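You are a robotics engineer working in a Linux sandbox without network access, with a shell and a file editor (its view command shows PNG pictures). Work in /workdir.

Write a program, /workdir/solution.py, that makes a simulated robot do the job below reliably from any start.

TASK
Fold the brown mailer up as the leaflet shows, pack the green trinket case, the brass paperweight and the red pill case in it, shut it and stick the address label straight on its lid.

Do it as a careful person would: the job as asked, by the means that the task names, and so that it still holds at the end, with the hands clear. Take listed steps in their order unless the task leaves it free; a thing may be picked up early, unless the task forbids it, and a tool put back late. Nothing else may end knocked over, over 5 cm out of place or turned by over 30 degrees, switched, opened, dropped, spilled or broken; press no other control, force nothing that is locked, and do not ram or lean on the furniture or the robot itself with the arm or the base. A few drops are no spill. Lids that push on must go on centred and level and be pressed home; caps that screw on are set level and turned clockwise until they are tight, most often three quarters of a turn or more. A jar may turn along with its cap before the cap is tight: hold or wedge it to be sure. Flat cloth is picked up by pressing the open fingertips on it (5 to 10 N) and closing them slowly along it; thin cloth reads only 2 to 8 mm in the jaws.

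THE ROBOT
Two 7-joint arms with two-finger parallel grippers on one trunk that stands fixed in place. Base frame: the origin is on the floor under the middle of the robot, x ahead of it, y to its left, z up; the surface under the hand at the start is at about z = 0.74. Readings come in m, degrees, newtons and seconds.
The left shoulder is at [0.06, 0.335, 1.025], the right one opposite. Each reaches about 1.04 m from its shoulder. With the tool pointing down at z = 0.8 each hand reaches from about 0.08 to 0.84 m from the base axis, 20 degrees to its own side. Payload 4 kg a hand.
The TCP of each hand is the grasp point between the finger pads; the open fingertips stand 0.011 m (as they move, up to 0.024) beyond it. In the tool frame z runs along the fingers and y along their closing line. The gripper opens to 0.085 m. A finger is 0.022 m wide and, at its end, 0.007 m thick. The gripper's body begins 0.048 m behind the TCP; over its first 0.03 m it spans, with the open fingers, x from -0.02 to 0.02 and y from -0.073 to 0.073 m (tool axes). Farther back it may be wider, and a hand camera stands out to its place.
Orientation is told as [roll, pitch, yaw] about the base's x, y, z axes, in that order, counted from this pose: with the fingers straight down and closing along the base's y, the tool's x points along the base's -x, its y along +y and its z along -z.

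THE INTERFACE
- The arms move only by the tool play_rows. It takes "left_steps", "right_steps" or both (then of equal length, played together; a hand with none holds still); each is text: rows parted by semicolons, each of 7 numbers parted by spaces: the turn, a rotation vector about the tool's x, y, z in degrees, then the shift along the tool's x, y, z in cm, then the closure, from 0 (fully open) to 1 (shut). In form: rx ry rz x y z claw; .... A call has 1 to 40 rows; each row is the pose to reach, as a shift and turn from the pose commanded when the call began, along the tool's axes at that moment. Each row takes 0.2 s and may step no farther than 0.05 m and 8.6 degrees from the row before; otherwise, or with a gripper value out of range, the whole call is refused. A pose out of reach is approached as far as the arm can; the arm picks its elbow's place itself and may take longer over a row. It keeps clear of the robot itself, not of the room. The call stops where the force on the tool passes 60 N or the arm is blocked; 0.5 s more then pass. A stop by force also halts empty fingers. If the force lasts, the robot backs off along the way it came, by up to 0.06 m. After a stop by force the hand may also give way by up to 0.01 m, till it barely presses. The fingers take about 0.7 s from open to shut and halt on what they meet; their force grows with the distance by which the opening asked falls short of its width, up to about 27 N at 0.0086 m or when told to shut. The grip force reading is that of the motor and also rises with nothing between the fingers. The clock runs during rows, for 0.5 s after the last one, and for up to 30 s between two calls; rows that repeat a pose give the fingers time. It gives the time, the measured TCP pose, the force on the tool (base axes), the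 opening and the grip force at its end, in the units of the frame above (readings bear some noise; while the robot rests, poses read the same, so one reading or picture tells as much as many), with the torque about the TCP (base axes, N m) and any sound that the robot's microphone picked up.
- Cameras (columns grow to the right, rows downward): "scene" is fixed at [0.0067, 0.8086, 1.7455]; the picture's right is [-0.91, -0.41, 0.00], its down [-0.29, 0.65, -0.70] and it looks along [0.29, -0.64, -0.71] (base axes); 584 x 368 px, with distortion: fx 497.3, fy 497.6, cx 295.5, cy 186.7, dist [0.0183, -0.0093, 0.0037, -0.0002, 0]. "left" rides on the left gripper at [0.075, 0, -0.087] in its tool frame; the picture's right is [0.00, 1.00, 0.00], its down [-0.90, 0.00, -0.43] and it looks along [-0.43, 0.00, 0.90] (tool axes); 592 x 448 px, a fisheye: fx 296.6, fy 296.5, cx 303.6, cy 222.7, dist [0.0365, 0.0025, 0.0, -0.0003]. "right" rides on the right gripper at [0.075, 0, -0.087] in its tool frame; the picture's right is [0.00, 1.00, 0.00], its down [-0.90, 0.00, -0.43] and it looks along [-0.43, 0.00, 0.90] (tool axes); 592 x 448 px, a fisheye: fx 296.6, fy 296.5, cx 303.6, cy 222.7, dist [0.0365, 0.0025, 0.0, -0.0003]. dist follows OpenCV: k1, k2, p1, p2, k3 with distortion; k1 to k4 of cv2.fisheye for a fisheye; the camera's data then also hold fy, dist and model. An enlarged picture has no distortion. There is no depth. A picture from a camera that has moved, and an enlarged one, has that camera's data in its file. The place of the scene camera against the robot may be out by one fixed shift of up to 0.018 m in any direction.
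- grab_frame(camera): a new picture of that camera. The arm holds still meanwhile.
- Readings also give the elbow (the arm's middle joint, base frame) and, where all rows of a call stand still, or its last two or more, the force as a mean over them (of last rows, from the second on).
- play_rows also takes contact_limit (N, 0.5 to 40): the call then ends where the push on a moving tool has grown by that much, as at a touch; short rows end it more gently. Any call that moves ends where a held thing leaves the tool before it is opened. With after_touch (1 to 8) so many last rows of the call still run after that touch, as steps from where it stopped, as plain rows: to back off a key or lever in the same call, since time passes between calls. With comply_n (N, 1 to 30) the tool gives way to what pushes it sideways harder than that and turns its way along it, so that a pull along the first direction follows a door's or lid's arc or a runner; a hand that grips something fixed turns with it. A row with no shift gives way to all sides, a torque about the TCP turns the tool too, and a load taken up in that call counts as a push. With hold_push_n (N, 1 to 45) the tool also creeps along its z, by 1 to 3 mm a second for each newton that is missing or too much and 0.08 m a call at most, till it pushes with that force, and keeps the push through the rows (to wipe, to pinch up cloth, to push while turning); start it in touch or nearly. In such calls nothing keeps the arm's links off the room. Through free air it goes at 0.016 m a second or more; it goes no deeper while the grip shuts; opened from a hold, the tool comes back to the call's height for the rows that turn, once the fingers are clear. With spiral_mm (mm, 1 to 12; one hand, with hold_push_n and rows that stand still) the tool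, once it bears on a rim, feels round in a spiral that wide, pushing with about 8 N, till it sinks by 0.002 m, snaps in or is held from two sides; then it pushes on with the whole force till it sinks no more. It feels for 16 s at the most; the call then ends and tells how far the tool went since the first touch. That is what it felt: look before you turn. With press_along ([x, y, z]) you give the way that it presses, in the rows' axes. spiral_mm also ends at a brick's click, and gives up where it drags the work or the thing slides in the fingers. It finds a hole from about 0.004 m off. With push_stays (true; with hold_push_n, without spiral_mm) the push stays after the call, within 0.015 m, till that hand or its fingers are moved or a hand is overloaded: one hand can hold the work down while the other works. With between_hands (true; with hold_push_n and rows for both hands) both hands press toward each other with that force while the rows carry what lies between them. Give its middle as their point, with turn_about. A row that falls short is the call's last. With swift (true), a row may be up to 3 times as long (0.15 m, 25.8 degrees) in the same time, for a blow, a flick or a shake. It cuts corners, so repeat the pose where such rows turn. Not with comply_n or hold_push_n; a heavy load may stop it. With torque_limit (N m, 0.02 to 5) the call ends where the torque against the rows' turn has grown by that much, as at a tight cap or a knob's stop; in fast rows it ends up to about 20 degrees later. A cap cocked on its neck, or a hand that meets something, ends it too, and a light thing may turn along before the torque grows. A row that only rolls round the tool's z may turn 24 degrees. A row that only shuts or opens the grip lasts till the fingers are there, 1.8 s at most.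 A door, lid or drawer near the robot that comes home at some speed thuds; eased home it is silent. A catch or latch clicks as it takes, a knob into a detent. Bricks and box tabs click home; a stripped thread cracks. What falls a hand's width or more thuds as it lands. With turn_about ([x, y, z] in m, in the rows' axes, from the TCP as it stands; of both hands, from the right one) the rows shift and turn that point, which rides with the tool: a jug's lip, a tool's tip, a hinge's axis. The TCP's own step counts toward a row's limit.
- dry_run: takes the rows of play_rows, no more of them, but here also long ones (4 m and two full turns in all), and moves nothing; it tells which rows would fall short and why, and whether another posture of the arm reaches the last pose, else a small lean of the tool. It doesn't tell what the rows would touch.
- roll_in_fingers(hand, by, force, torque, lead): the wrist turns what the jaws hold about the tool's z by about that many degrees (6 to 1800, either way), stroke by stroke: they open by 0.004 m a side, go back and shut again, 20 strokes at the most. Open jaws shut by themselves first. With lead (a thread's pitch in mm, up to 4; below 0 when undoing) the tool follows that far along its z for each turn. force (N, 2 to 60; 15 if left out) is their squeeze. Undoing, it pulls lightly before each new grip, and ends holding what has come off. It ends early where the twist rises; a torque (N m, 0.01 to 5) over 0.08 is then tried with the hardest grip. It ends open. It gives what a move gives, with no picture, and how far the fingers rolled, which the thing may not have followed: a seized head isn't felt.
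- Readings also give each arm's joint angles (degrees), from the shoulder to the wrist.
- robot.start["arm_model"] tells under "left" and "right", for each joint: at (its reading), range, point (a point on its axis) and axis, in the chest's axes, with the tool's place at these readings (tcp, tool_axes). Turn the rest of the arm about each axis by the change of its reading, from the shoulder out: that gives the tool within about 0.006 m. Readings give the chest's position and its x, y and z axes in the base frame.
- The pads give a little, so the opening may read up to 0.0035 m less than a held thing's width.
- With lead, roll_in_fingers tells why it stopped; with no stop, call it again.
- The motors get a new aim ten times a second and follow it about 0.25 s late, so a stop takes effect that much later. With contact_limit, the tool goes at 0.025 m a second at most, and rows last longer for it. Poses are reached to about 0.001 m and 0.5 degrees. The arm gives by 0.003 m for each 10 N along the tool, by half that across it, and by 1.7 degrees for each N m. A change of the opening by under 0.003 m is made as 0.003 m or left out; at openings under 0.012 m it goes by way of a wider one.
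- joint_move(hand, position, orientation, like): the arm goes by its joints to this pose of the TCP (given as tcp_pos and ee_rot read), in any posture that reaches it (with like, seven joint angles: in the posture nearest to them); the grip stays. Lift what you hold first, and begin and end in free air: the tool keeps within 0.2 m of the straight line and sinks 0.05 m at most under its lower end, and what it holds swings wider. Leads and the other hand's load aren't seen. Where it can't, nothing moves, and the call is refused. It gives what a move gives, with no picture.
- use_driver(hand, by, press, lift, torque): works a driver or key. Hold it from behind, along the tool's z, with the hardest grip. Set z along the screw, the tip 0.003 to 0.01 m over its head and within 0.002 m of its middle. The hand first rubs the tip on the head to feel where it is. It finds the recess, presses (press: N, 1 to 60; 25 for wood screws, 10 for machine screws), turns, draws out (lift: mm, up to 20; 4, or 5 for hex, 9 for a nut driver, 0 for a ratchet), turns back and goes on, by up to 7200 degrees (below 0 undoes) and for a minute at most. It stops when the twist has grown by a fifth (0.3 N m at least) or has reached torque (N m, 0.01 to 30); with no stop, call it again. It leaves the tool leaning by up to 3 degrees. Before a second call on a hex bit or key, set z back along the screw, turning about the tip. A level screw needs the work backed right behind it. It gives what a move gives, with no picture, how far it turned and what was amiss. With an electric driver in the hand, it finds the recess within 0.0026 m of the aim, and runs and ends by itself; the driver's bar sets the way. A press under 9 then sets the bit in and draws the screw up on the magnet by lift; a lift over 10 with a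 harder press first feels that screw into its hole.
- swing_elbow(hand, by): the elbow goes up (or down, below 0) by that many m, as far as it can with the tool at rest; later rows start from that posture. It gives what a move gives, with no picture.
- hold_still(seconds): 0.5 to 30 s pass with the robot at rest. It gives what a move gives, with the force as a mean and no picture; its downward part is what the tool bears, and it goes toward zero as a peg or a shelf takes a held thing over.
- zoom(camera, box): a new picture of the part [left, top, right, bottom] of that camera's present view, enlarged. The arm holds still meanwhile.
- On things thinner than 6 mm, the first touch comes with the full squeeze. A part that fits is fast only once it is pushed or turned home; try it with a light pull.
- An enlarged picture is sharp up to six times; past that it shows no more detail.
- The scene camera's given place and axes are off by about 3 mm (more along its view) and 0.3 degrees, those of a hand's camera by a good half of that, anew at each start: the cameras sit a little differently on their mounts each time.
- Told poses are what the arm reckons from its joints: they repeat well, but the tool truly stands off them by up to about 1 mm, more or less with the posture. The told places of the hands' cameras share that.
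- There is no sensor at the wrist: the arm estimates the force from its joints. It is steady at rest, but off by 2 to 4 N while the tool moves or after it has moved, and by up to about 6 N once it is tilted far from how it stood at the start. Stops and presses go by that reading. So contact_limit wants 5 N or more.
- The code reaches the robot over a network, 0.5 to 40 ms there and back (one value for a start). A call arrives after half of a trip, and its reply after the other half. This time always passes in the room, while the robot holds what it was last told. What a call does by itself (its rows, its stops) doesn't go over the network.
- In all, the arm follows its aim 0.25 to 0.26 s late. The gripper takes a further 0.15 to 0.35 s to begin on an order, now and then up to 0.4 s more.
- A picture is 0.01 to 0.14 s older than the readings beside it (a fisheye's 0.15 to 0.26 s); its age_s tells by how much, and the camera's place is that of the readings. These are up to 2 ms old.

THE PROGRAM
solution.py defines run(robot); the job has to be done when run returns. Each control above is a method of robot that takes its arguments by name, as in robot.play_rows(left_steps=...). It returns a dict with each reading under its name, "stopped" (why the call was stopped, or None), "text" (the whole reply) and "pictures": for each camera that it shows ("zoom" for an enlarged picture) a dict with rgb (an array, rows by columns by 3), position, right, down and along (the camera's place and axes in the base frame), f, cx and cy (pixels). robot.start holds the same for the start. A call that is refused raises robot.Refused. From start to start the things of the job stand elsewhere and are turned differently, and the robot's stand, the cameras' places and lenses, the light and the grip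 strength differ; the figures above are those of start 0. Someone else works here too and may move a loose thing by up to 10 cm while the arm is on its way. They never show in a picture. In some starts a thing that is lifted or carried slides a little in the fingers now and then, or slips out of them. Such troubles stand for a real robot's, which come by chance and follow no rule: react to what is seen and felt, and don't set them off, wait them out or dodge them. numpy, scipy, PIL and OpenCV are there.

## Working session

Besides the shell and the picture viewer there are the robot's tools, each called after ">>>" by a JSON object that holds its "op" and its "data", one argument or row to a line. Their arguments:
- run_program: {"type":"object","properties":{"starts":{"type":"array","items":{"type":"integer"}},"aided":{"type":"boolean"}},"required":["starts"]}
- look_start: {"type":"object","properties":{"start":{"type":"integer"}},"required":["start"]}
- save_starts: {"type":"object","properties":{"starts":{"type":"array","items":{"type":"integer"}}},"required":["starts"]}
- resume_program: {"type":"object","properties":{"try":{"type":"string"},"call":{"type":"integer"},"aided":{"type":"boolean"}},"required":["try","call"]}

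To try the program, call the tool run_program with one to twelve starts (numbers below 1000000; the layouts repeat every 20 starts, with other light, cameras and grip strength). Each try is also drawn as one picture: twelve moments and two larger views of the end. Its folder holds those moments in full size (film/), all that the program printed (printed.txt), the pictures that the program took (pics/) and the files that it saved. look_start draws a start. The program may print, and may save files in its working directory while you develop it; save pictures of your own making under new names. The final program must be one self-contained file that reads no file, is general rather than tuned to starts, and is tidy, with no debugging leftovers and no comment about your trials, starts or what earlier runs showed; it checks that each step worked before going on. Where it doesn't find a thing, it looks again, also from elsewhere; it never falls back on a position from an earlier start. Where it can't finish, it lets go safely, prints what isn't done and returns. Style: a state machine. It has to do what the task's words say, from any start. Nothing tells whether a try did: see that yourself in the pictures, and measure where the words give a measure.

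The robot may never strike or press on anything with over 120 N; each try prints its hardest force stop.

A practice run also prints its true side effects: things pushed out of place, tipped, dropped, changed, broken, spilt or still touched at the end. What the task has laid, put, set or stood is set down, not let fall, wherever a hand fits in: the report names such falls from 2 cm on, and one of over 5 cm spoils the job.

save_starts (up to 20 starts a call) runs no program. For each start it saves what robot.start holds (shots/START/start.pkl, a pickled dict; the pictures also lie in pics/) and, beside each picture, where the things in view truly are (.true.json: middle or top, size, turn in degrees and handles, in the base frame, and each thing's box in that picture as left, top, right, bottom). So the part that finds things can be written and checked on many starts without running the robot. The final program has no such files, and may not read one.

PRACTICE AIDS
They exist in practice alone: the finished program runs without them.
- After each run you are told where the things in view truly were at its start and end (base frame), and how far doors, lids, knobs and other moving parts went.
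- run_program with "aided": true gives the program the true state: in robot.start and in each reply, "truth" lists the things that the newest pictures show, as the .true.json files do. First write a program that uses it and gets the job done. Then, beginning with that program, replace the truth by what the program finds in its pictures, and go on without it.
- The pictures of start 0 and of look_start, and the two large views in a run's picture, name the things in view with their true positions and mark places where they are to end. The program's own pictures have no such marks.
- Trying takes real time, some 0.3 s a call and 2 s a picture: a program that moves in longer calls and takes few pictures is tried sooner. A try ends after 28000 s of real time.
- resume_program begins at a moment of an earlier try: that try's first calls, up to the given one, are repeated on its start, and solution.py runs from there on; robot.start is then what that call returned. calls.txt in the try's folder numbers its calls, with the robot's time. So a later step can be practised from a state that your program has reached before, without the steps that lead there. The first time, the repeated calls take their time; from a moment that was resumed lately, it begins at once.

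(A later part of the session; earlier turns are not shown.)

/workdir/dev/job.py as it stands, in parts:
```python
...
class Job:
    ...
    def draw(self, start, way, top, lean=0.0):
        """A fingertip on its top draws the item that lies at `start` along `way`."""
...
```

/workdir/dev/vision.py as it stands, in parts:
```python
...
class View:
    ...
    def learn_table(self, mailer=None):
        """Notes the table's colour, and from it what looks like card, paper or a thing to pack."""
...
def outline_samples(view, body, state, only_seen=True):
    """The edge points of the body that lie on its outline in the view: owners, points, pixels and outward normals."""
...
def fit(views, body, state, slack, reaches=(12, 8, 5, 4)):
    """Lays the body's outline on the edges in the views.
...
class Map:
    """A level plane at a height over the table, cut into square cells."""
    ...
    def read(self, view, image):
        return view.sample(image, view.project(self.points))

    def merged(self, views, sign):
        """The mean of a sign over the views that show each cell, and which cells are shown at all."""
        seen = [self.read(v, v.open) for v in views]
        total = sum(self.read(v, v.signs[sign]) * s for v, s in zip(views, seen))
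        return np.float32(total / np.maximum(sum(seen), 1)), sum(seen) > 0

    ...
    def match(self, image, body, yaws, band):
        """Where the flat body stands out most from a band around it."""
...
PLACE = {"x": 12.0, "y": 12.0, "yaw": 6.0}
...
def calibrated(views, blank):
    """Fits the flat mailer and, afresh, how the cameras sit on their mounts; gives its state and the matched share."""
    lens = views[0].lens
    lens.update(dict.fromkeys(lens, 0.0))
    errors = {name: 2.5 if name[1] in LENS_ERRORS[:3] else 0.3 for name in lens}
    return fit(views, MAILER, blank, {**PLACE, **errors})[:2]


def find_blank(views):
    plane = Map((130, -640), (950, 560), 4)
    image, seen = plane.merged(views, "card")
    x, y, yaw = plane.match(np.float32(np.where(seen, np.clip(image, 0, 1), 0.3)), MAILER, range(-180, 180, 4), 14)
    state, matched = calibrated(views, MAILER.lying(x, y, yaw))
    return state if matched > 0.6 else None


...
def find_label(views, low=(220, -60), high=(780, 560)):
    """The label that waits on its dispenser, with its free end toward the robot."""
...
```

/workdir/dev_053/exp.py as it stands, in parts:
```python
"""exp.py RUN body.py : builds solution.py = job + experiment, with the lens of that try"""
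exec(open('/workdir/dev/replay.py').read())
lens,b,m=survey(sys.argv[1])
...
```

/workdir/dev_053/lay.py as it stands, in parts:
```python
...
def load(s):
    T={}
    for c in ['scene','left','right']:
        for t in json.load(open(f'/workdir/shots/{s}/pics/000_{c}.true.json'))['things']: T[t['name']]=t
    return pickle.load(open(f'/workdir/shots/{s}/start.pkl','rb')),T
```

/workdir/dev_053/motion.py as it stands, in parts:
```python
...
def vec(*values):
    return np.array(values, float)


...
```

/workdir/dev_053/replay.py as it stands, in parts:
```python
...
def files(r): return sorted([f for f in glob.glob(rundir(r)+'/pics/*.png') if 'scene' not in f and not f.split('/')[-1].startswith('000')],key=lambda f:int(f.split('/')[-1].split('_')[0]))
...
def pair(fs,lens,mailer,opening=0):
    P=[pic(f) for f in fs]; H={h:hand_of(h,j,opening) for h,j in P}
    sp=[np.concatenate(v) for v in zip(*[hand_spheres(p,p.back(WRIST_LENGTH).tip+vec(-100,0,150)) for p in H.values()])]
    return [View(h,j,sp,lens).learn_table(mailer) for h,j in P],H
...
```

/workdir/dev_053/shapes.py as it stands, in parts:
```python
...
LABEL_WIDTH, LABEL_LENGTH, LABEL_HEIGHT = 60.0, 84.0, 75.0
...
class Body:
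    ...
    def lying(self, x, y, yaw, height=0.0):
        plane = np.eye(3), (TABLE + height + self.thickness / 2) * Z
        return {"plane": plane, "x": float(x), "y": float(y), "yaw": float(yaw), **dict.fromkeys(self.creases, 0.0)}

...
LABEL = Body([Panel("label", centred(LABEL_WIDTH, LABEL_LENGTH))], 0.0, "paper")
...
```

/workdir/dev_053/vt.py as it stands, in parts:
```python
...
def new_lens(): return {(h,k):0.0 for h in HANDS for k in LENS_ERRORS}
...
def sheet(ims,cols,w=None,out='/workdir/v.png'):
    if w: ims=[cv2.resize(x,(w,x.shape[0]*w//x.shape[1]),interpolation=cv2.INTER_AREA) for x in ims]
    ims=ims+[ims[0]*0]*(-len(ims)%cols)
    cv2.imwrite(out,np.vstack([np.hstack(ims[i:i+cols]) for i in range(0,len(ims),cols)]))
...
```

```bash
cd /workdir; sed -n 1560,1917p solution.py; ls shots | wc -l; cat dev/chk.py; python3 dev/chk.py 054
```

```text
        free = self.box.local_pose(self.set_down(name, self.box.pose(held.moved(vec(x, y, CARD)))))
        self.items.pop(name)
        self.lost[name] = Frame(self.box.point(x, y, 0), 0)
        if push and in_order:
            behind = held.moved(vec(x - np.sign(push) * (width / 2 + 15), y, CARD)).opened(0)
            pushed = behind.moved((np.sign(push) * 6 + push) * X)
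            self.move({"right": [free.moved(22 * Z), *[behind.moved(22 * Z)] * 3, behind, pushed, behind]}, 90)
            free = behind
        self.move({"right": [free.back(30), free.back(30).moved(vec(0, -15, 60))]}, 160)
        self.look_inside(name)
        if name not in self.packed:
            raise Trouble("the %s is not to be seen in the box" % name)

    # Shutting

    def lid_lean(self):
        return self.mailer["back wall"] + self.mailer["lid"] - 90

    def wing(self, side):
        hand, holder = HAND_OF[side], HAND_OF[-side]
        if self.mailer[hand + " wing"] > 92:
            return
        self.untwist(100)
        grip = Pose(vec(-side * WALL_MIDDLE, -24, 38), turn(X, 20) @ leaning(-side, 0), 32)
        hinge, lean = vec(side * WING_HINGE, HALF_DEPTH + 3, 106), max(0.0, self.lid_lean())

        def at(angle, radius=38.0, shift=(0, 0, 0)):
            along = side * X * cos(angle) - Y * sin(angle)
            normal = side * X * sin(angle) + Y * cos(angle)
            rim = vec(0, HALF_DEPTH, WALL)
            point = rim + turn(X, lean) @ (hinge + along * radius - Y * 9 * cos(angle) - rim)
            return touching(point, turn(X, lean) @ normal, leaning(side, 58)).moved(shift)

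        self.approach({holder: grip.back(60), hand: self.ready(side).moved(side * 25 * X)})
        self.move({holder: grip}, 160)
        self.move({holder: [grip.opened(0)] * 3 + [grip.opened(0).moved(-4 * Z)]}, 40)
        self.watch()
        self.expect({hand + " wing": 96})
        self.move({hand: [at(0, 38, shift) for shift in ((side * 55, -13, 25), (side * 45, 32, 20), (0, 32, 0))]}, 180)
        self.move({hand: [at(a) for a in (0, 25, 50, 75, 100, 125, 145, 163)]}, 110)
        self.arms.wait(SETTING_TIME)
        self.move({hand: [at(140), at(105), at(85, 46), at(85, 72), self.lookout(side)]}, 140)
        grip = self.now(holder).opened(26)
        self.move({holder: [grip, grip, grip.back(55), self.lookout(-side)]}, 160)
        self.look()
        self.require(hand + " wing", 85)

    def shut_lid(self):
        """The right hand lays two fingertips on the right wall's top, clear of the lid, while the left one works."""
        rim = Pose(vec(97, -8, WALL + CARD + 11), leaning(1, 84, Z), 56)
        for hand in HANDS:
            self.require(hand + " wing", 85, "fold the right wing")
        self.approach({"right": rim.moved(vec(20, 0, 40)), "left": self.lookout(-1)})
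        self.press_down("right", rim, 16)
        if self.mailer["flap"] < 50:
            self.bend_flap()
        self.tuck_flap()
        self.move({"right": rim.moved(vec(20, 0, 40))}, 160)

    def check_closing(self):
        if self.arms.lag("right")[2] < 3:
            raise Trouble("the hold on the box has slipped")
        if np.linalg.norm(self.arms.force("left")) > 17:
            raise Trouble("something blocks the lid")

    def bend_flap(self):
        def holding(lid, flap, opening=0.0):
            crease, _, along = lid_axes(lid, flap)
            return Pose(crease + 20 * along - 40 * X, aim(-along, X), opening)

        bent = self.mailer["flap"]
        wide = holding(self.lid_lean(), bent, 50)
        self.travel({"left": Pose(vec(-150, 10, 250), leaning(-1, 10, X - Y), 50)})
        self.move({"left": [wide.back(42), wide]}, 180)
        self.move({"left": [wide.opened(0)] * 3})
        if not 0.8 < self.arms.width("left") < 6:
            raise Trouble("the flap is not in the fingers")
        self.expect({"flap": 64})
        self.move({"left": [holding(-2 - 0.2 * b, b) for b in (20, 40, 60, 80, 100, 114) if b > bent]}, 120)
        self.arms.wait(SETTING_TIME)
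        free = holding(8, 72, 30)
        self.move({"left": [holding(-10, 95), holding(8, 72), free, free, free.back(50)]}, 120)

    def tuck_flap(self):
        """One fingertip brings the lid down while the other keeps the flap bent in behind the front wall."""
        def on_lid(lid, inset, tilt, opening, press=0.0):
            crease, up, _ = lid_axes(lid, 0)
            line = vec(0, cos(tilt), sin(tilt))
            rear = crease - inset * up + (CARD / 2 - press) * vec(0, cos(lid), sin(lid)) - 20 * X
            return Pose(rear - line * opening / 2, aim(np.cross(line, X), X), opening)

        def cornering(lid, flap, radius, tilt):
            rise = CARD / 2 - (CARD / 2 * cos(flap) - radius * sin(flap))
            run = radius * cos(flap) + CARD / 2 * sin(flap)
            opening = rise / cos(lid - tilt)
            return on_lid(lid, opening * sin(lid - tilt) - run, tilt, opening, 2)

        lean = np.clip(self.lid_lean() - 6, -6, 40)
        first = on_lid(lean, 18, 0, 82)
        self.travel({"left": Pose(vec(-20, -30, 235), aim(-Z + 0.5 * Y, X), 60)})
        self.move({"left": [first.moved(65 * Z), first]}, 140)
        self.check_closing()
        self.expect({"lid": 80, "flap": 97})
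        lowering = (15, 18, 0, 78), (30, 17, 0, 76), (45, 15, 0, 72), (49, 14, 0, 55)
        self.move({"left": [on_lid(*step) for step in lowering if step[0] > lean]}, 90)
        for step in ((51, 80, 40, 7), (54, 95, 40, 15), (59, 109, 40, 22), (65, 110, 37, 24), (72, 106, 26, 24)):
            self.check_closing()
            self.move({"left": cornering(*step)}, 50)
        last = on_lid(84, 23, 36, 60, 2)
        self.move({"left": [on_lid(73, 30, 22, 56, 2), on_lid(78, 26, 34, 56, 2), last]}, 50)
        self.move({"left": [last.back(45), last.back(60).moved(70 * Z), last.back(60).moved(vec(-90, 0, 80))]}, 140)

    def press_lid(self):
        spot = Pose(vec(0, -38, LID_TOP), leaning(1, 0))
        self.stand_by()
        self.look()
        self.require("lid", 68, "tuck the flap in")
        self.move({"right": [spot.moved(60 * Z), spot.moved(18 * Z)]}, 200)
        self.move({"right": spot.moved(-7 * Z)}, 30)
        gap = self.arms.measured("right").tip[2] - TABLE - LID_TOP
        self.expect({"lid": 91, "flap": 89})
        self.move({"right": [spot.moved(40 * Z), self.ready(1)]}, 160)
        self.look()
        if gap > 3:
            raise Trouble("the lid stays %.0f mm open" % gap)
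        self.require("lid", 84)

    # The label

    def label_way(self):
        """Which hand takes the label, at what swing and dip, so that it clears the box and its wrist has room."""
        def merit(way):
            side, swing, dip = way
            hand, grip = HAND_OF[side], self.table.label.pose(label_grip(*way).moved(LABEL_HEIGHT * Z))
            laying = self.box.pose(label_laid(label_grip(side, swing), label_slopes(swing)[1]))
            wrists = [np.linalg.norm(wrist_offset(hand, p)) for p in (grip, grip.back(30).moved(75 * Z), laying)]
            room = min(*wrists, 1000 - max(wrists), np.linalg.norm(wrist_offset(HAND_OF[-side], grip)[:2]), 285)
            centres, radii = hand_spheres(grip.back(20), grip.back(WRIST_LENGTH).tip)
            gaps = np.maximum(0, (clearance(self.box, [OUTSIDE], centres), centres[:, 2] - TABLE - LID_TOP))
            crowding = max(0, 15 - (np.hypot(*gaps) - radii).min())
            repeats = self.ways_tried.count((side, swing))
            return room - 0.4 * abs(swing - 45) - dip - 5 * (side > 0) - 3 * crowding - 40 * repeats

        ways = [(side, swing, dip) for side in HAND_OF for swing in (30, 40, 50, 60, 70) for dip in (8, 14, 20)]
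        return max(ways, key=merit)

    def watch_label(self, views):
        """Finds the label on its dispenser again and returns how far it has moved, or None."""
        place = self.table.label.origin
        label = find_label(views, place[:2] - 170, place[:2] + 170)
        if label is None:
            return None
        self.table.label = frame_of(label)
        return np.linalg.norm(self.table.label.origin - place)

    def held_label(self, views):
        """The hand's pose in the frame of the label that it holds, as the other hand sees it, or None."""
        side, swing = self.label_hold
        grip, hand = label_grip(side, swing), self.arms.measured(HAND_OF[side])
        axes = hand.axes @ grip.axes.T
        guess = {"plane": (axes, hand.tip - axes @ grip.tip), **dict.fromkeys({**PLACE, **SAG}, 0.0)}
        views = [v for v in views if v.hand != HAND_OF[side]]
        label, matched, _ = fit(views, LABEL, guess, {**PLACE, **SAG}, (20, 12, 6, 4, 4))
        if matched < 0.6:
            return None
        return Frame((label["x"], label["y"], 0), label["yaw"]).local_pose(grip).turned(0 * X, Y, -label["roll"])

    def level_hand(self, side, pose):
        """Brings a hand from upright to nearly level by its joints, as its wrist has to bend over the other way."""
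        hand = HAND_OF[side]
        while np.linalg.norm(wrist_offset(hand, pose)) < NEAREST_WRIST:
            pose = pose.moved(10 * X)
        self.stand_by(self.lookout)
        if not self.arms.jump(hand, pose, LEVEL_POSTURE):
            self.world_travel({hand: pose}, 120)

    def take_label(self):
        if self.label_hold:
            return
        side, swing, dip = self.label_way()
        self.ways_tried.append((side, swing))
        hand, helper = HAND_OF[side], HAND_OF[-side]
        grip = label_grip(side, swing, dip).moved(LABEL_HEIGHT * Z)
        wide, backward = grip.opened(20 + 0.75 * dip), -label_grip(side, swing).axes[:, 2] + 0.1 * Z
        home = (SHOULDER[helper] - self.table.label.origin) * (1, 1, 0)
        distance = np.linalg.norm(home)
        spot = self.table.label.origin + unit(home) * np.clip(distance - 450, -60, max(40, distance - 790)) + 235 * Z
        watch = oriented(helper, spot, -Z - unit(home) * np.clip((distance - 450) / 600, -0.1, 0.5), 25, FULL_OPEN)
        waiting = self.table.label.pose(wide.moved(40 * backward + 100 * Z))
        over_lid = self.box.pose(label_sloping(label_grip(side, swing), 30, 120))
        self.level_hand(side, waiting.moved(60 * Z) if hand == "left" else over_lid)
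        self.world_travel({helper: watch, hand: waiting})
        if self.watch_label(self.views([helper])) is None:
            raise Trouble("the label is not in sight")
        self.world_move({hand: [self.table.label.pose(wide.moved(40 * backward + h * Z)) for h in (30, 0)]})
        if (self.watch_label(self.views([helper])) or 0) > 10:
            raise Trouble("the label has moved")
        label, rear = self.table.label, vec(0, LABEL_LENGTH / 2, LABEL_HEIGHT)
        self.world_move({hand: [label.pose(p) for p in (wide.moved(25 * backward), wide, grip, grip)]}, 100)
        self.label_hold, peeled = (side, swing), grip.turned(rear, X, -15)
        self.world_move({hand: [label.pose(p) for p in (peeled, peeled.moved(vec(0, -8, 25)))]}, 30)
        self.world_move({hand: label.pose(peeled.moved(vec(0, -20, 75)))}, 100)
        views = self.views([helper])
        if self.held_label(views) is None and self.watch_label(views) is not None:
            self.label_hold = None
            raise Trouble("the label has stayed on its dispenser")

    def lies_straight(self, slope):
        """Tells whether the label, whose front is still held at `slope`, lies flat and square on the lid."""
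        self.look()
        guess = BENT_LABEL.lying(*self.box.point(LABEL_SPOT)[:2], self.box.yaw, LID_TOP)
        guess.update(middle=slope / 3, front=slope / 2)
        label, matched, _ = fit(self.seen, BENT_LABEL, guess, {**PLACE, "middle": 10.0, "front": 10.0})
        return matched > 0.85 and abs(label["yaw"] - self.box.yaw) < 2.2

    def stick_label(self):
        """Lays the label on and tacks its rear end down; one that is askew is lifted off and laid again."""
        if not self.label_hold:
            return
        side, swing = self.label_hold
        hand, helper = HAND_OF[side], HAND_OF[-side]
        grip, (slope, steep) = label_grip(side, swing), label_slopes(swing)

        def finger(x, y, z):
            return Pose(LABEL_SPOT + vec(-side * x, y, z), leaning(-side, 15))

        def tack():
            self.move({helper: [finger(2, 42, 55), finger(2, 33, 9)]}, 140)
            self.move({helper: finger(2, 33, -7)}, 30)

        self.travel({hand: label_sloping(grip, slope, 50), helper: finger(70, 35, 135)}, 170)
        self.look()
        self.move({hand: label_sloping(grip, slope, 14)}, 100)
        for tries_left in (2, 1, 0):
            self.look()
            grip = self.held_label(self.seen) or grip
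            self.move({hand: [*(label_sloping(grip, slope, h) for h in (12, 0)), label_laid(grip, steep)]}, 30)
            tack()
            self.move({helper: [finger(2, 33, 30), finger(70, 35, 135)]}, 100)
            if self.lies_straight(steep) or not tries_left:
                break
            self.move({hand: [label_sloping(grip, slope, h).moved(0.3 * h * Y) for h in (0, 8, 20)]}, 20)
        tack()
        self.label_hold, self.presser, loose = None, -side, self.now(hand).opened(12)
        self.move({hand: [loose] * 3 + [loose.back(35)]}, 30)
        self.travel({hand: Pose(vec(side * 170, -50, 190), leaning(side, 30, Y))})
        self.move({helper: finger(2, 33, 60)}, 120)

    def press_label(self):
        """Dabs the label down all over, with a look in between, as the box may creep meanwhile."""
        side, hand = self.presser, HAND_OF[self.presser]
        above = Pose(LABEL_SPOT + vec(side * 50, 10, 130), leaning(side, 15))

        def finger(x, y, z):
            return Pose(LABEL_SPOT + vec(x, y, z), leaning(side, 0))

        for rows in ((32, 11), (-11, -32)):
            self.travel({hand: above})
            self.look()
            dabs = [(x * way, y) for way, y in zip((1, -1), rows) for x in (-24, -8, 8, 24)]
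            way = [finger(x, y, z) for x, y in dabs for z in (7, 5, 1, -3, -7, -7, 7)]
            self.move({hand: [finger(*dabs[0], 25), *way, finger(*dabs[-1], 25)]}, 120)
        self.travel({hand: above})

    def check_result(self):
        self.look()
        self.require("lid", 80, "press the lid home")
        guess = LABEL.lying(*self.box.point(LABEL_SPOT)[:2], self.box.yaw, LID_TOP)
        label, matched, _ = fit(self.seen, LABEL, guess, PLACE, (12, 8, 5, 4))
        if matched < 0.5:
            raise Trouble("the label is not on the lid", "take the label")
        print("The mailer is packed and shut; the label lies %.1f degrees askew." % (label["yaw"] - self.box.yaw))

    # After a step has failed

    def recover(self, stage):
        if self.held:
            self.put_back()
        self.withdraw()
        self.untwist(75)
        if self.mailer is None:
            return
        if self.mailer["right wing"] > 60:
            self.unsure += [(n,) for n in ("flap", "left wing", "right wing") if (n,) not in self.unsure]
        try:
            if not self.label_hold:
                self.stand_by(self.lookout)
            self.look()
        except Trouble:
            self.look_from_above(430, 220, 340, 10, self.box.origin[1])
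            self.look()
        for name, place in list(self.lost.items()):
            if 1 in self.clicks and clearance(self.box, [INSIDE], place.origin)[0] < 80:
                self.look_inside(name)
        if stage:
            self.make_room(stage)

    def give_up(self):
        if self.held:
            self.put_back()
        if self.label_hold:
            side, swing = self.label_hold
            low = label_grip(side, swing, 25).moved(LABEL_SPOT + 22 * Z)
            self.withdraw()
            self.travel({HAND_OF[side]: low.moved(60 * Z)})
            self.move({HAND_OF[side]: low}, 60)
            self.label_hold = None
        self.withdraw()


# Each state: its action and arguments, the stage whose work place it needs, and the next state.
STATES = {
    "find the things": (Job.survey, (), None, "lay the blank out"),
    "lay the blank out": (Job.make_room, ("flat",), None, "raise the front wall"),
    "raise the front wall": (Job.front_wall, (), "flat", "lift a wing"),
    "lift a wing": (Job.lift_wing, (), "flat", "raise the back wall"),
    "raise the back wall": (Job.back_wall, (), "flat", "make room on the left"),
    "make room on the left": (Job.make_room, ("left side",), None, "fold the right ears in"),
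    "fold the right ears in": (Job.ears, (1,), "left side", "fold the left ears in"),
    "fold the left ears in": (Job.ears, (-1,), "left side", "lock the left wall"),
    "lock the left wall": (Job.side_wall, (-1,), "left side", "make room on the right"),
    "make room on the right": (Job.make_room, ("right side",), None, "lock the right wall"),
    "lock the right wall": (Job.side_wall, (1,), "right side", "pack the trinket case"),
    "pack the trinket case": (Job.pack, (GREEN,), "right side", "pack the paperweight"),
    "pack the paperweight": (Job.pack, (BRASS,), "right side", "pack the pill case"),
    "pack the pill case": (Job.pack, (RED,), "right side", "fold the right wing"),
    "fold the right wing": (Job.wing, (1,), "right side", "fold the left wing"),
    "fold the left wing": (Job.wing, (-1,), "right side", "tuck the flap in"),
    "tuck the flap in": (Job.shut_lid, (), None, "press the lid home"),
    "press the lid home": (Job.press_lid, (), None, "take the label"),
    "take the label": (Job.take_label, (), None, "stick the label on"),
    "stick the label on": (Job.stick_label, (), None, "press the label down"),
    "press the label down": (Job.press_label, (), None, "check the result"),
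    "check the result": (Job.check_result, (), None, "done")}


def run(robot):
    job, state, upset, failures = Job(robot), "find the things", False, dict.fromkeys(STATES, 0)
    while state != "done":
        action, arguments, stage, following = STATES[state]
        try:
            if upset:
                job.recover(stage)
            action(job, *arguments)
            state, upset = following, False
        except (Trouble, robot.Refused) as trouble:
            print("Could not %s: %s." % (state, trouble))
            failures[state] += 1
            if failures[state] == ATTEMPTS:
                break
            state, upset = getattr(trouble, "back_to", None) or state, True
    else:
        return
    try:
        job.give_up()
    except (Trouble, robot.Refused) as trouble:
        print("Could not take the hands clear: %s." % trouble)
    print("Not done: %s." % "; ".join(list(STATES)[list(STATES).index(state):]))
20
"""montage: last view into the open box and last view of the lid, for each try of a run"""
import sys,glob,json,cv2,numpy as np
ims=[]
for d in sorted(glob.glob('/workdir/runs/%s_*'%sys.argv[1])):
    P=sorted(glob.glob(d+'/pics/*_right.json'),key=lambda f:int(f.split('/')[-1].split('_')[0]))
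    J=[json.load(open(f)) for f in P]
    ok=[i for i,j in enumerate(J) if abs(j['position'][0]-0.425)<0.03 and -0.19<j['position'][1]<-0.07 and abs(j['position'][2]-0.982)<0.012 and abs(j['along'][1])<0.2]
    a=cv2.imread(P[ok[-1]][:-4]+'png')[40:360,90:510] if ok else np.zeros((320,420,3),np.uint8)
    pair=[cv2.imread(P[-1][:-4].replace('right',h)+'png') if h=='right' else cv2.imread(sorted(glob.glob(d+'/pics/*_left.png'),key=lambda f:int(f.split('/')[-1].split('_')[0]))[-1]) for h in ('right','left')]
    b=max(pair,key=lambda im:(im.min(2)>185).sum())[40:360,90:510]
    im=cv2.resize(np.hstack([a,b]),(588,224),interpolation=cv2.INTER_AREA)
    cv2.putText(im,d.split('start')[-1],(4,20),0,0.7,(0,255,255),2); ims.append(im)
ims+=[ims[0]*0]*(-len(ims)%3)
cv2.imwrite('/workdir/v.png',np.vstack([np.hstack(ims[i:i+3]) for i in range(0,len(ims),3)]))
```

View /workdir/v.png

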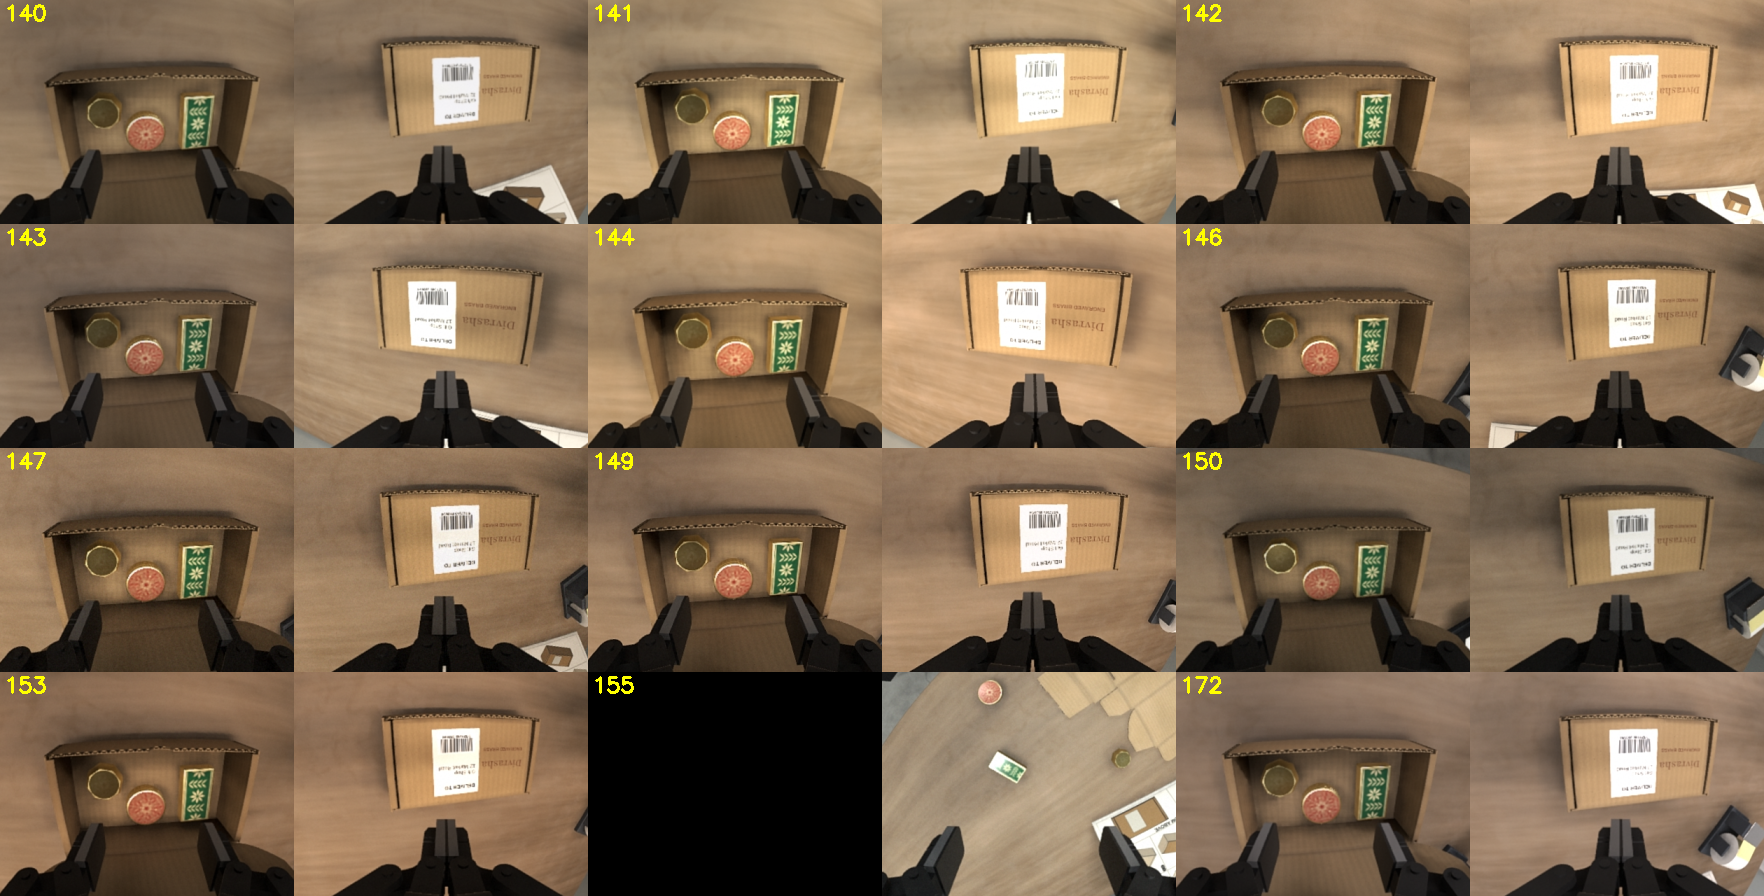

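```bash
cd /workdir && cat > /tmp/a4.py <<'E'
exec(open('/workdir/dev/replay.py').read())
import multiprocessing as mp
cv2.setNumThreads(1)
def one(d):
    r=d.split('/')[-1].replace('_start','_')
    F=files(r); lens=new_lens(); V=sum((pair(F[i:i+2],lens,None,85)[0] for i in (0,2,4)),[])
    b=find_blank(V[:2]); b2,m2=calibrated([v.learn_table(b) for v in V],b)
    plane = Map((220,-60),(780,560),3,LABEL_HEIGHT); out=[]; best=find_label(V[:2]+V[-2:])
    for view in V:
        image, seen = plane.merged([view], "paper")
        image = cv2.morphologyEx(np.clip(image, 0, 1), cv2.MORPH_CLOSE, np.ones((3, 3)))
        x, y, yaw = plane.match(np.float32(np.where(seen, image, 0.4)), LABEL, range(-170, -5, 6), 9)
        s,m,d=fit([view], LABEL, LABEL.lying(x, y, yaw, LABEL_HEIGHT), PLACE, (6, 4, 4))
        ok=m>0.7 and max(d.values())<2.5; far=np.hypot(s['x']-best['x'],s['y']-best['y'])>15 or abs(s['yaw']-best['yaw'])>8
        out.append('%.2f%s'%(m,'!' if ok and far else '*' if ok else 'x' if far else ' '))
    return r[4:],' '.join(out)
D=sorted(sum((glob.glob('/workdir/runs/%s_start*'%k) for k in ('039','043','050','052','054')),[]))
with mp.Pool(2) as p:
    for x in p.map(one,D): print(*x)
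E
python3 /tmp/a4.py
```

```text
100 1.00* 0.39x 1.00* 0.17x 1.00* 0.42x
103 1.00* 0.48x 1.00* 0.75x 1.00* 0.83!
105 0.92* 0.00x 0.44x 0.00x 0.80x 0.00x
106 1.00* 0.56x 1.00* 0.74! 1.00* 0.00x
108 1.00* 0.38x 1.00* 0.77x 1.00* 0.74!
111 1.00* 1.00* 1.00* 0.00x 1.00* 0.00x
113 0.81! 0.47x 1.00* 0.00x 1.00* 0.00x
116 1.00* 1.00  1.00* 0.26x 1.00* 0.00x
118 1.00* 0.58  1.00* 0.00x 1.00* 0.00x
119 0.90* 0.61x 1.00* 0.43x 1.00* 0.00x
101 1.00* 0.62x 1.00* 0.43x 1.00* 0.00x
102 1.00* 0.71! 0.42x 0.32x 0.44x 0.33x
104 1.00* 0.81! 0.54x 0.52x 1.00* 0.95!
107 1.00* 0.97* 1.00* 0.14x 1.00* 0.00x
109 1.00* 0.75x 1.00* 0.00x 1.00* 0.00x
110 1.00* 1.00* 0.98* 0.00x 0.96* 0.00x
112 1.00* 0.98* 1.00* 0.81! 1.00* 0.00x
114 1.00* 1.00  1.00* 0.81! 1.00* 0.00x
115 1.00* 0.00x 1.00* 0.00x 1.00* 0.00x
117 1.00* 0.00x 0.37x 0.00x 0.53x 0.00x
120 1.00* 0.36x 1.00* 0.20x 1.00* 0.42x
121 0.96* 0.62x 1.00* 0.41x 1.00* 0.00x
122 1.00* 0.69x 0.44x 0.27x 0.45x 0.37x
124 1.00* 0.71! 0.40x 0.58x 0.96* 0.95!
127 1.00* 0.97* 1.00* 0.08x 1.00* 0.00x
130 1.00* 1.00* 1.00* 0.00x 1.00* 0.00x
132 1.00* 1.00* 1.00* 0.81! 1.00* 0.00x
135 1.00* 0.00x 1.00* 0.00x 1.00* 0.00x
137 1.00* 0.00x 0.42x 0.00x 0.59x 0.00x
139 0.75* 0.40x 1.00* 0.47x 1.00* 0.00x
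123 1.00* 0.48x 1.00* 0.58x 1.00* 0.93!
125 0.73* 0.00x 0.40x 0.00x 0.83! 0.00x
126 0.96* 0.58x 1.00* 0.58x 1.00* 0.00x
128 1.00* 0.38x 1.00* 0.75x 1.00* 0.71!
129 1.00* 0.73x 1.00* 0.00x 1.00* 0.00x
131 1.00* 1.00* 1.00* 0.00x 1.00* 0.00x
133 0.65x 0.38x 1.00* 0.00x 1.00* 0.00x
134 1.00* 1.00  1.00* 0.77! 1.00* 0.00x
136 1.00* 0.50x 1.00* 0.28x 1.00* 0.00x
138 1.00* 0.85x 1.00* 0.00x 1.00* 0.00x
152 1.00* 0.98* 1.00* 0.77! 1.00* 0.00x
140 1.00* 0.41x 1.00* 0.18x 1.00* 0.50x
141 0.96* 0.58x 1.00* 0.43x 1.00* 0.00x
142 1.00* 0.70x 0.54x 0.30x 0.52x 0.31x
143 1.00* 0.46x 1.00* 0.67x 1.00* 0.89!
144 1.00* 0.76! 0.44x 0.52x 0.96* 0.95!
146 1.00* 1.00* 1.00* 0.78! 1.00* 0.00x
147 1.00* 1.00* 1.00* 0.03x 1.00* 0.00x
149 1.00* 0.69x 1.00* 0.00x 1.00* 0.00x
150 1.00* 1.00* 1.00* 0.00x 1.00* 0.00x
153 0.75! 0.44x 1.00* 0.00x 1.00* 0.00x
155 1.00* 0.00x 1.00* 0.00x 1.00* 0.00x
172 1.00* 0.98* 1.00* 0.81! 1.00* 0.00x
```

```bash
cd /workdir && cat > /tmp/a5.py <<'E'
exec(open('/workdir/dev/replay.py').read())
ims=[]
for r,ks in (('052_125',(0,4)),('054_153',(0,)),('050_139',(0,)),('054_144',(5,)),('054_142',(2,))):
    F=files(r); lens=new_lens(); V=sum((pair(F[i:i+2],lens,None,85)[0] for i in (0,2,4)),[])
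    b=find_blank(V[:2]); b2,m2=calibrated([v.learn_table(b) for v in V],b)
    plane = Map((220,-60),(780,560),3,LABEL_HEIGHT)
    for k in ks:
        view=V[k]
        image, seen = plane.merged([view], "paper")
        image = cv2.morphologyEx(np.clip(image, 0, 1), cv2.MORPH_CLOSE, np.ones((3, 3)))
        x, y, yaw = plane.match(np.float32(np.where(seen, image, 0.4)), LABEL, range(-170, -5, 6), 9)
        s,m,d=fit([view], LABEL, LABEL.lying(x, y, yaw, LABEL_HEIGHT), PLACE, (6, 4, 4))
        print(r,k,[round(s[n]) for n in PLACE],round(m,2),{n:round(v,2) for n,v in d.items()},len(outline_samples(view,LABEL,s)[0]))
        ims.append(draw(view,[(LABEL,s)],raw=True))
sheet(ims,3)
E
python3 /tmp/a5.py; python3 - <<'E'
import json,glob
for k in range(20):
    T={}
    for f in glob.glob('/workdir/shots/%d/pics/*.true.json'%k):
        j=json.load(open(f))
        for t in (j if isinstance(j,list) else j.get('things',j.values())): 
            if isinstance(t,dict): T[t.get('name')]=t
    l=T.get('address label'); m=T.get('brown mailer')
    print(k,l and (l.get('centre'),l.get('yaw')), m and (m.get('centre'),m.get('yaw')))
E
```

```text
052_125 0 [396, 277, -77] 0.73 {'x': np.float64(0.66), 'y': np.float64(0.72), 'yaw': np.float64(1.41)} 48
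052_125 4 [478, 300, -77] 0.83 {'x': np.float64(0.96), 'y': np.float64(1.15), 'yaw': np.float64(2.38)} 23
054_153 0 [684, 311, -22] 0.75 {'x': np.float64(1.05), 'y': np.float64(1.05), 'yaw': np.float64(1.94)} 48
050_139 0 [494, 230, -105] 0.75 {'x': np.float64(0.75), 'y': np.float64(0.75), 'yaw': np.float64(1.56)} 48
054_144 5 [747, 60, -89] 0.95 {'x': np.float64(0.82), 'y': np.float64(0.62), 'yaw': np.float64(1.69)} 20
054_142 2 [379, 399, -93] 0.54 {'x': np.float64(11.98), 'y': np.float64(0.84), 'yaw': np.float64(1.48)} 35
0 ([0.493, 0.333, 0.815], -107.0) ([0.448, -0.01, 0.741], -55.0)
1 ([0.468, 0.31, 0.815], -89.0) ([0.406, -0.052, 0.741], -90.0)
2 ([0.35, 0.4, 0.815], -94.0) ([0.436, 0.076, 0.741], -61.0)
3 ([0.465, 0.299, 0.815], -53.0) ([0.332, 0.047, 0.741], -92.0)
4 ([0.354, 0.39, 0.815], -62.0) ([0.432, 0.124, 0.741], -81.0)
5 ([0.396, 0.278, 0.815], -77.0) ([0.472, -0.053, 0.741], -66.0)
6 ([0.563, 0.235, 0.815], -112.0) ([0.388, 0.025, 0.741], -86.0)
7 ([0.611, 0.217, 0.815], -60.0) ([0.498, -0.06, 0.741], -53.0)
8 ([0.483, 0.411, 0.815], -97.0) ([0.413, 0.182, 0.741], -90.0)
9 ([0.634, 0.314, 0.815], -105.0) ([0.556, 0.016, 0.741], -83.0)
10 ([0.642, 0.188, 0.815], -64.0) ([0.538, -0.006, 0.741], -101.0)
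11 ([0.652, 0.113, 0.815], -88.0) ([0.536, -0.157, 0.741], -85.0)
12 ([0.642, 0.205, 0.815], -120.0) ([0.473, -0.004, 0.741], -103.0)
13 ([0.605, 0.348, 0.815], -113.0) ([0.565, 0.031, 0.741], -83.0)
14 ([0.635, 0.259, 0.815], -77.0) ([0.45, 0.023, 0.741], -109.0)
15 ([0.564, 0.278, 0.815], -63.0) ([0.482, 0.016, 0.741], -90.0)
16 ([0.563, 0.251, 0.815], -73.0) ([0.486, -0.059, 0.741], -73.0)
17 ([0.355, 0.284, 0.815], -108.0) ([0.465, -0.03, 0.741], -80.0)
18 ([0.646, 0.291, 0.815], -83.0) ([0.475, 0.024, 0.741], -68.0)
19 ([0.495, 0.23, 0.815], -105.0) ([0.436, -0.073, 0.741], -59.0)
```

View /workdir/v.png

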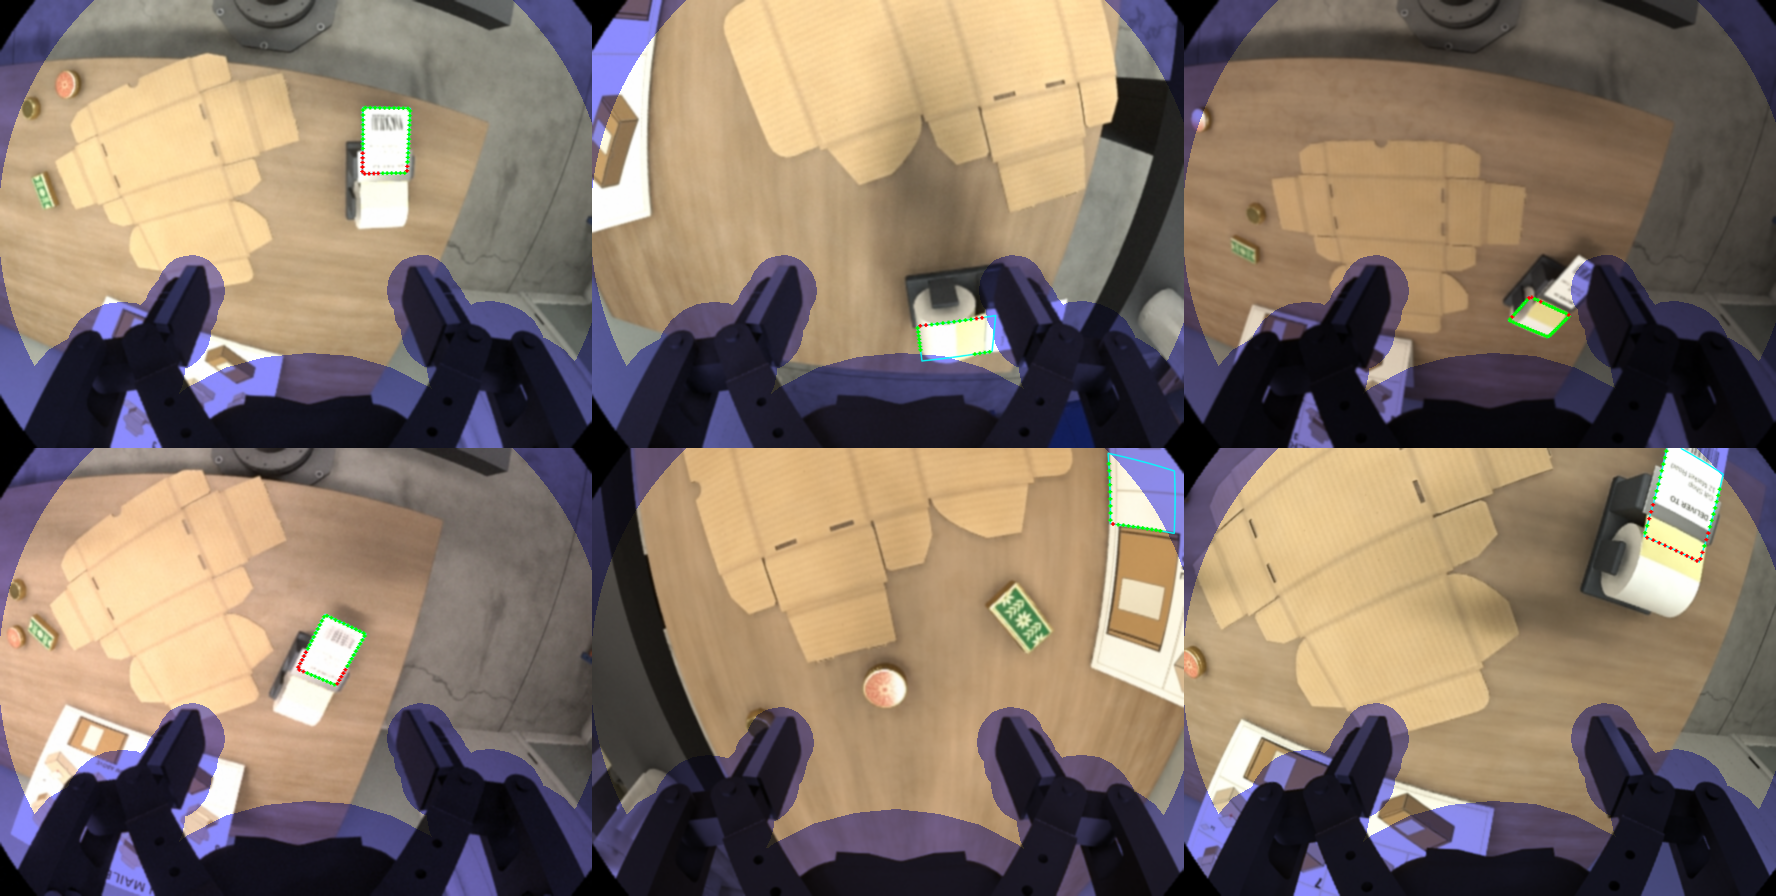

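```bash
cd /workdir && cat > /tmp/a6.py <<'E'
exec(open('/workdir/dev/replay.py').read())
import multiprocessing as mp
cv2.setNumThreads(1)
def cand(view,low,high):
    plane = Map(low,high,3,LABEL_HEIGHT)
    image, seen = plane.merged([view], "paper")
    image = cv2.morphologyEx(np.clip(image, 0, 1), cv2.MORPH_CLOSE, np.ones((3, 3)))
    x, y, yaw = plane.match(np.float32(np.where(seen, image, 0.4)), LABEL, range(-170, -5, 6), 9)
    return fit([view], LABEL, LABEL.lying(x, y, yaw, LABEL_HEIGHT), PLACE, (6, 4, 4))
def one(d):
    r=d.split('/')[-1].replace('_start','_')
    F=files(r); lens=new_lens(); V=sum((pair(F[i:i+2],lens,None,85)[0] for i in (0,2,4)),[])
    b=find_blank(V[:2]); b2,m2=calibrated([v.learn_table(b) for v in V],b)
    out=[]; best=find_label(V[:2]+V[-2:])
    def show(s,m,d):
        far=np.hypot(s['x']-best['x'],s['y']-best['y'])>15 or abs(s['yaw']-best['yaw'])>8
        return '%.2f/%.1f%s'%(m,min(9.9,d['yaw']/max(m,.1)**2),'x' if far else ' ')
    for view in V[::2]: out.append(show(*cand(view,(220,-60),(780,560))))
    n=[int(f.split('/')[-1].split('_')[0]) for f in F]
    single=[f for f,k in zip(F,n) if k>300 and k-1 not in n and k+1 not in n][-3:-1]
    out.append('|')
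    for f in single:
        v=pair([f],lens,None,85)[0][0]; p=vec(best['x'],best['y'])
        out.append(v.hand[0]+show(*cand(v,p-170,p+170)))
    return r[4:],' '.join(out)
D=sorted(sum((glob.glob('/workdir/runs/%s_start*'%k) for k in ('039','043','050','052','054')),[]),key=lambda d:int(d.split('start')[-1])%20)
with mp.Pool(2) as p:
    for x in p.map(one,D): print(*x)
E
python3 /tmp/a6.py
```

```text
100 1.00/1.4  1.00/1.0  1.00/1.3  | r1.00/0.9  r1.00/0.9 
120 1.00/1.2  1.00/0.9  1.00/1.3  | r1.00/0.9  r1.00/0.9 
140 1.00/1.2  1.00/0.9  1.00/1.2  | r1.00/0.8  r1.00/0.8 
101 1.00/1.2  1.00/1.1  1.00/1.5  | r1.00/0.8  r1.00/0.9 
121 0.96/1.3  1.00/1.0  1.00/1.4  | r1.00/1.0  r1.00/1.0 
141 0.96/1.3  1.00/1.0  1.00/1.5  | r1.00/0.9  r1.00/0.9 
102 1.00/1.1  0.42/6.0x 0.44/9.9x | r1.00/0.9  r1.00/0.9 
122 1.00/1.3  0.44/5.6x 0.45/9.9x | r1.00/0.9  r1.00/0.9 
142 1.00/1.1  0.54/5.0x 0.52/9.9x | r1.00/0.9  r1.00/0.9 
103 1.00/1.2  1.00/0.9  1.00/1.0  | l0.96/1.0  l0.96/1.0 
123 1.00/1.3  1.00/0.9  1.00/1.0  | l0.94/1.1  l0.96/1.0 
143 1.00/1.2  1.00/0.8  1.00/0.9  | l0.96/0.9  l0.96/0.9 
104 1.00/1.2  0.54/4.2x 1.00/1.8  | l0.88/1.2  l0.88/1.2 
124 1.00/1.3  0.40/8.7x 0.96/1.9  | l0.88/1.2  l0.88/1.2 
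144 1.00/1.2  0.44/6.9x 0.96/1.9  | l0.81/1.4  l0.83/1.3 
105 0.92/1.3  0.44/6.8x 0.80/4.1x | l0.92/1.1  l0.92/1.1 
125 0.73/2.7  0.40/7.7x 0.83/3.5x | l0.85/1.4  l0.85/1.4 
106 1.00/1.3  1.00/1.0  1.00/0.9  | r1.00/0.9  r1.00/0.9 
126 0.96/1.6  1.00/1.0  1.00/0.9  | r1.00/0.9  r1.00/0.9 
146 1.00/1.3  1.00/1.0  1.00/0.9  | r1.00/0.9  r1.00/0.9 
107 1.00/1.3  1.00/0.9  1.00/1.0  | r1.00/0.8  r1.00/0.8 
127 1.00/1.4  1.00/0.9  1.00/1.1  | r1.00/1.0  r1.00/1.0 
147 1.00/1.3  1.00/0.9  1.00/1.0  | r1.00/0.8  r1.00/0.8 
108 1.00/1.3  1.00/0.8  1.00/0.9  | r1.00/0.9  r1.00/0.9 
128 1.00/1.4  1.00/0.8  1.00/0.9  | r1.00/1.0  r1.00/1.0 
109 1.00/1.6  1.00/1.0  1.00/1.1  | r1.00/1.0  r1.00/1.0 
129 1.00/1.6  1.00/1.0  1.00/1.1  | r1.00/1.0  r1.00/1.1 
149 1.00/1.6  1.00/1.0  1.00/1.1  | r1.00/1.0  r1.00/1.0 
110 1.00/1.3  0.98/0.8  0.96/0.9  | r1.00/1.0  r1.00/0.9 
130 1.00/1.4  1.00/0.8  1.00/0.8  | r1.00/0.9  r1.00/0.9 
150 1.00/1.3  1.00/0.8  1.00/0.8  | r1.00/0.8  r1.00/0.8 
111 1.00/1.5  1.00/1.0  1.00/1.0  | r1.00/0.9  r1.00/0.9 
131 1.00/1.4  1.00/1.0  1.00/1.0  | r1.00/0.9  r1.00/0.9 
112 1.00/1.3  1.00/0.9  1.00/0.8  | r1.00/0.9  r1.00/0.9 
132 1.00/1.5  1.00/1.0  1.00/0.9  | r1.00/0.9  r1.00/0.9 
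152 1.00/1.5  1.00/1.0  1.00/1.0  | r1.00/0.9  r1.00/0.9 
172 1.00/1.4  1.00/0.9  1.00/0.8  | r1.00/0.9  r1.00/0.9 
113 0.81/2.9x 1.00/1.0  1.00/1.0  | r1.00/1.0  r1.00/1.0 
133 0.65/4.9x 1.00/1.0  1.00/1.1  | r0.00/9.9x r0.00/9.9x
153 0.75/3.5x 1.00/1.0  1.00/1.1  | r1.00/1.0  r1.00/1.0 
114 1.00/1.3  1.00/1.0  1.00/1.0  | r1.00/0.9  r1.00/0.9 
134 1.00/1.4  1.00/1.0  1.00/1.0  | r1.00/0.9  r1.00/0.9 
115 1.00/1.3  1.00/0.8  1.00/1.0  | r1.00/0.8  r1.00/0.8 
135 1.00/1.2  1.00/0.8  1.00/0.9  | r1.00/0.8  r1.00/0.8 
155 1.00/1.2  1.00/1.1  1.00/1.2  |
116 1.00/1.2  1.00/0.9  1.00/1.0  | r1.00/0.9  r1.00/0.9 
136 1.00/1.2  1.00/0.9  1.00/1.1  | r1.00/0.9  r1.00/0.9 
117 1.00/1.1  0.37/8.9x 0.53/6.6x | r1.00/0.9  r1.00/0.9 
137 1.00/1.0  0.42/8.1x 0.59/5.7x | r1.00/0.9  r1.00/0.9 
118 1.00/1.4  1.00/1.0  1.00/1.0  | r1.00/1.0  r1.00/1.0 
138 1.00/1.4  1.00/1.0  1.00/1.0  | r1.00/0.9  r1.00/0.9 
119 0.90/1.8  1.00/0.9  1.00/1.1  | r1.00/0.9  r1.00/0.9 
139 0.75/2.8  1.00/0.9  1.00/1.1  | r1.00/0.9  r1.00/0.9 
```

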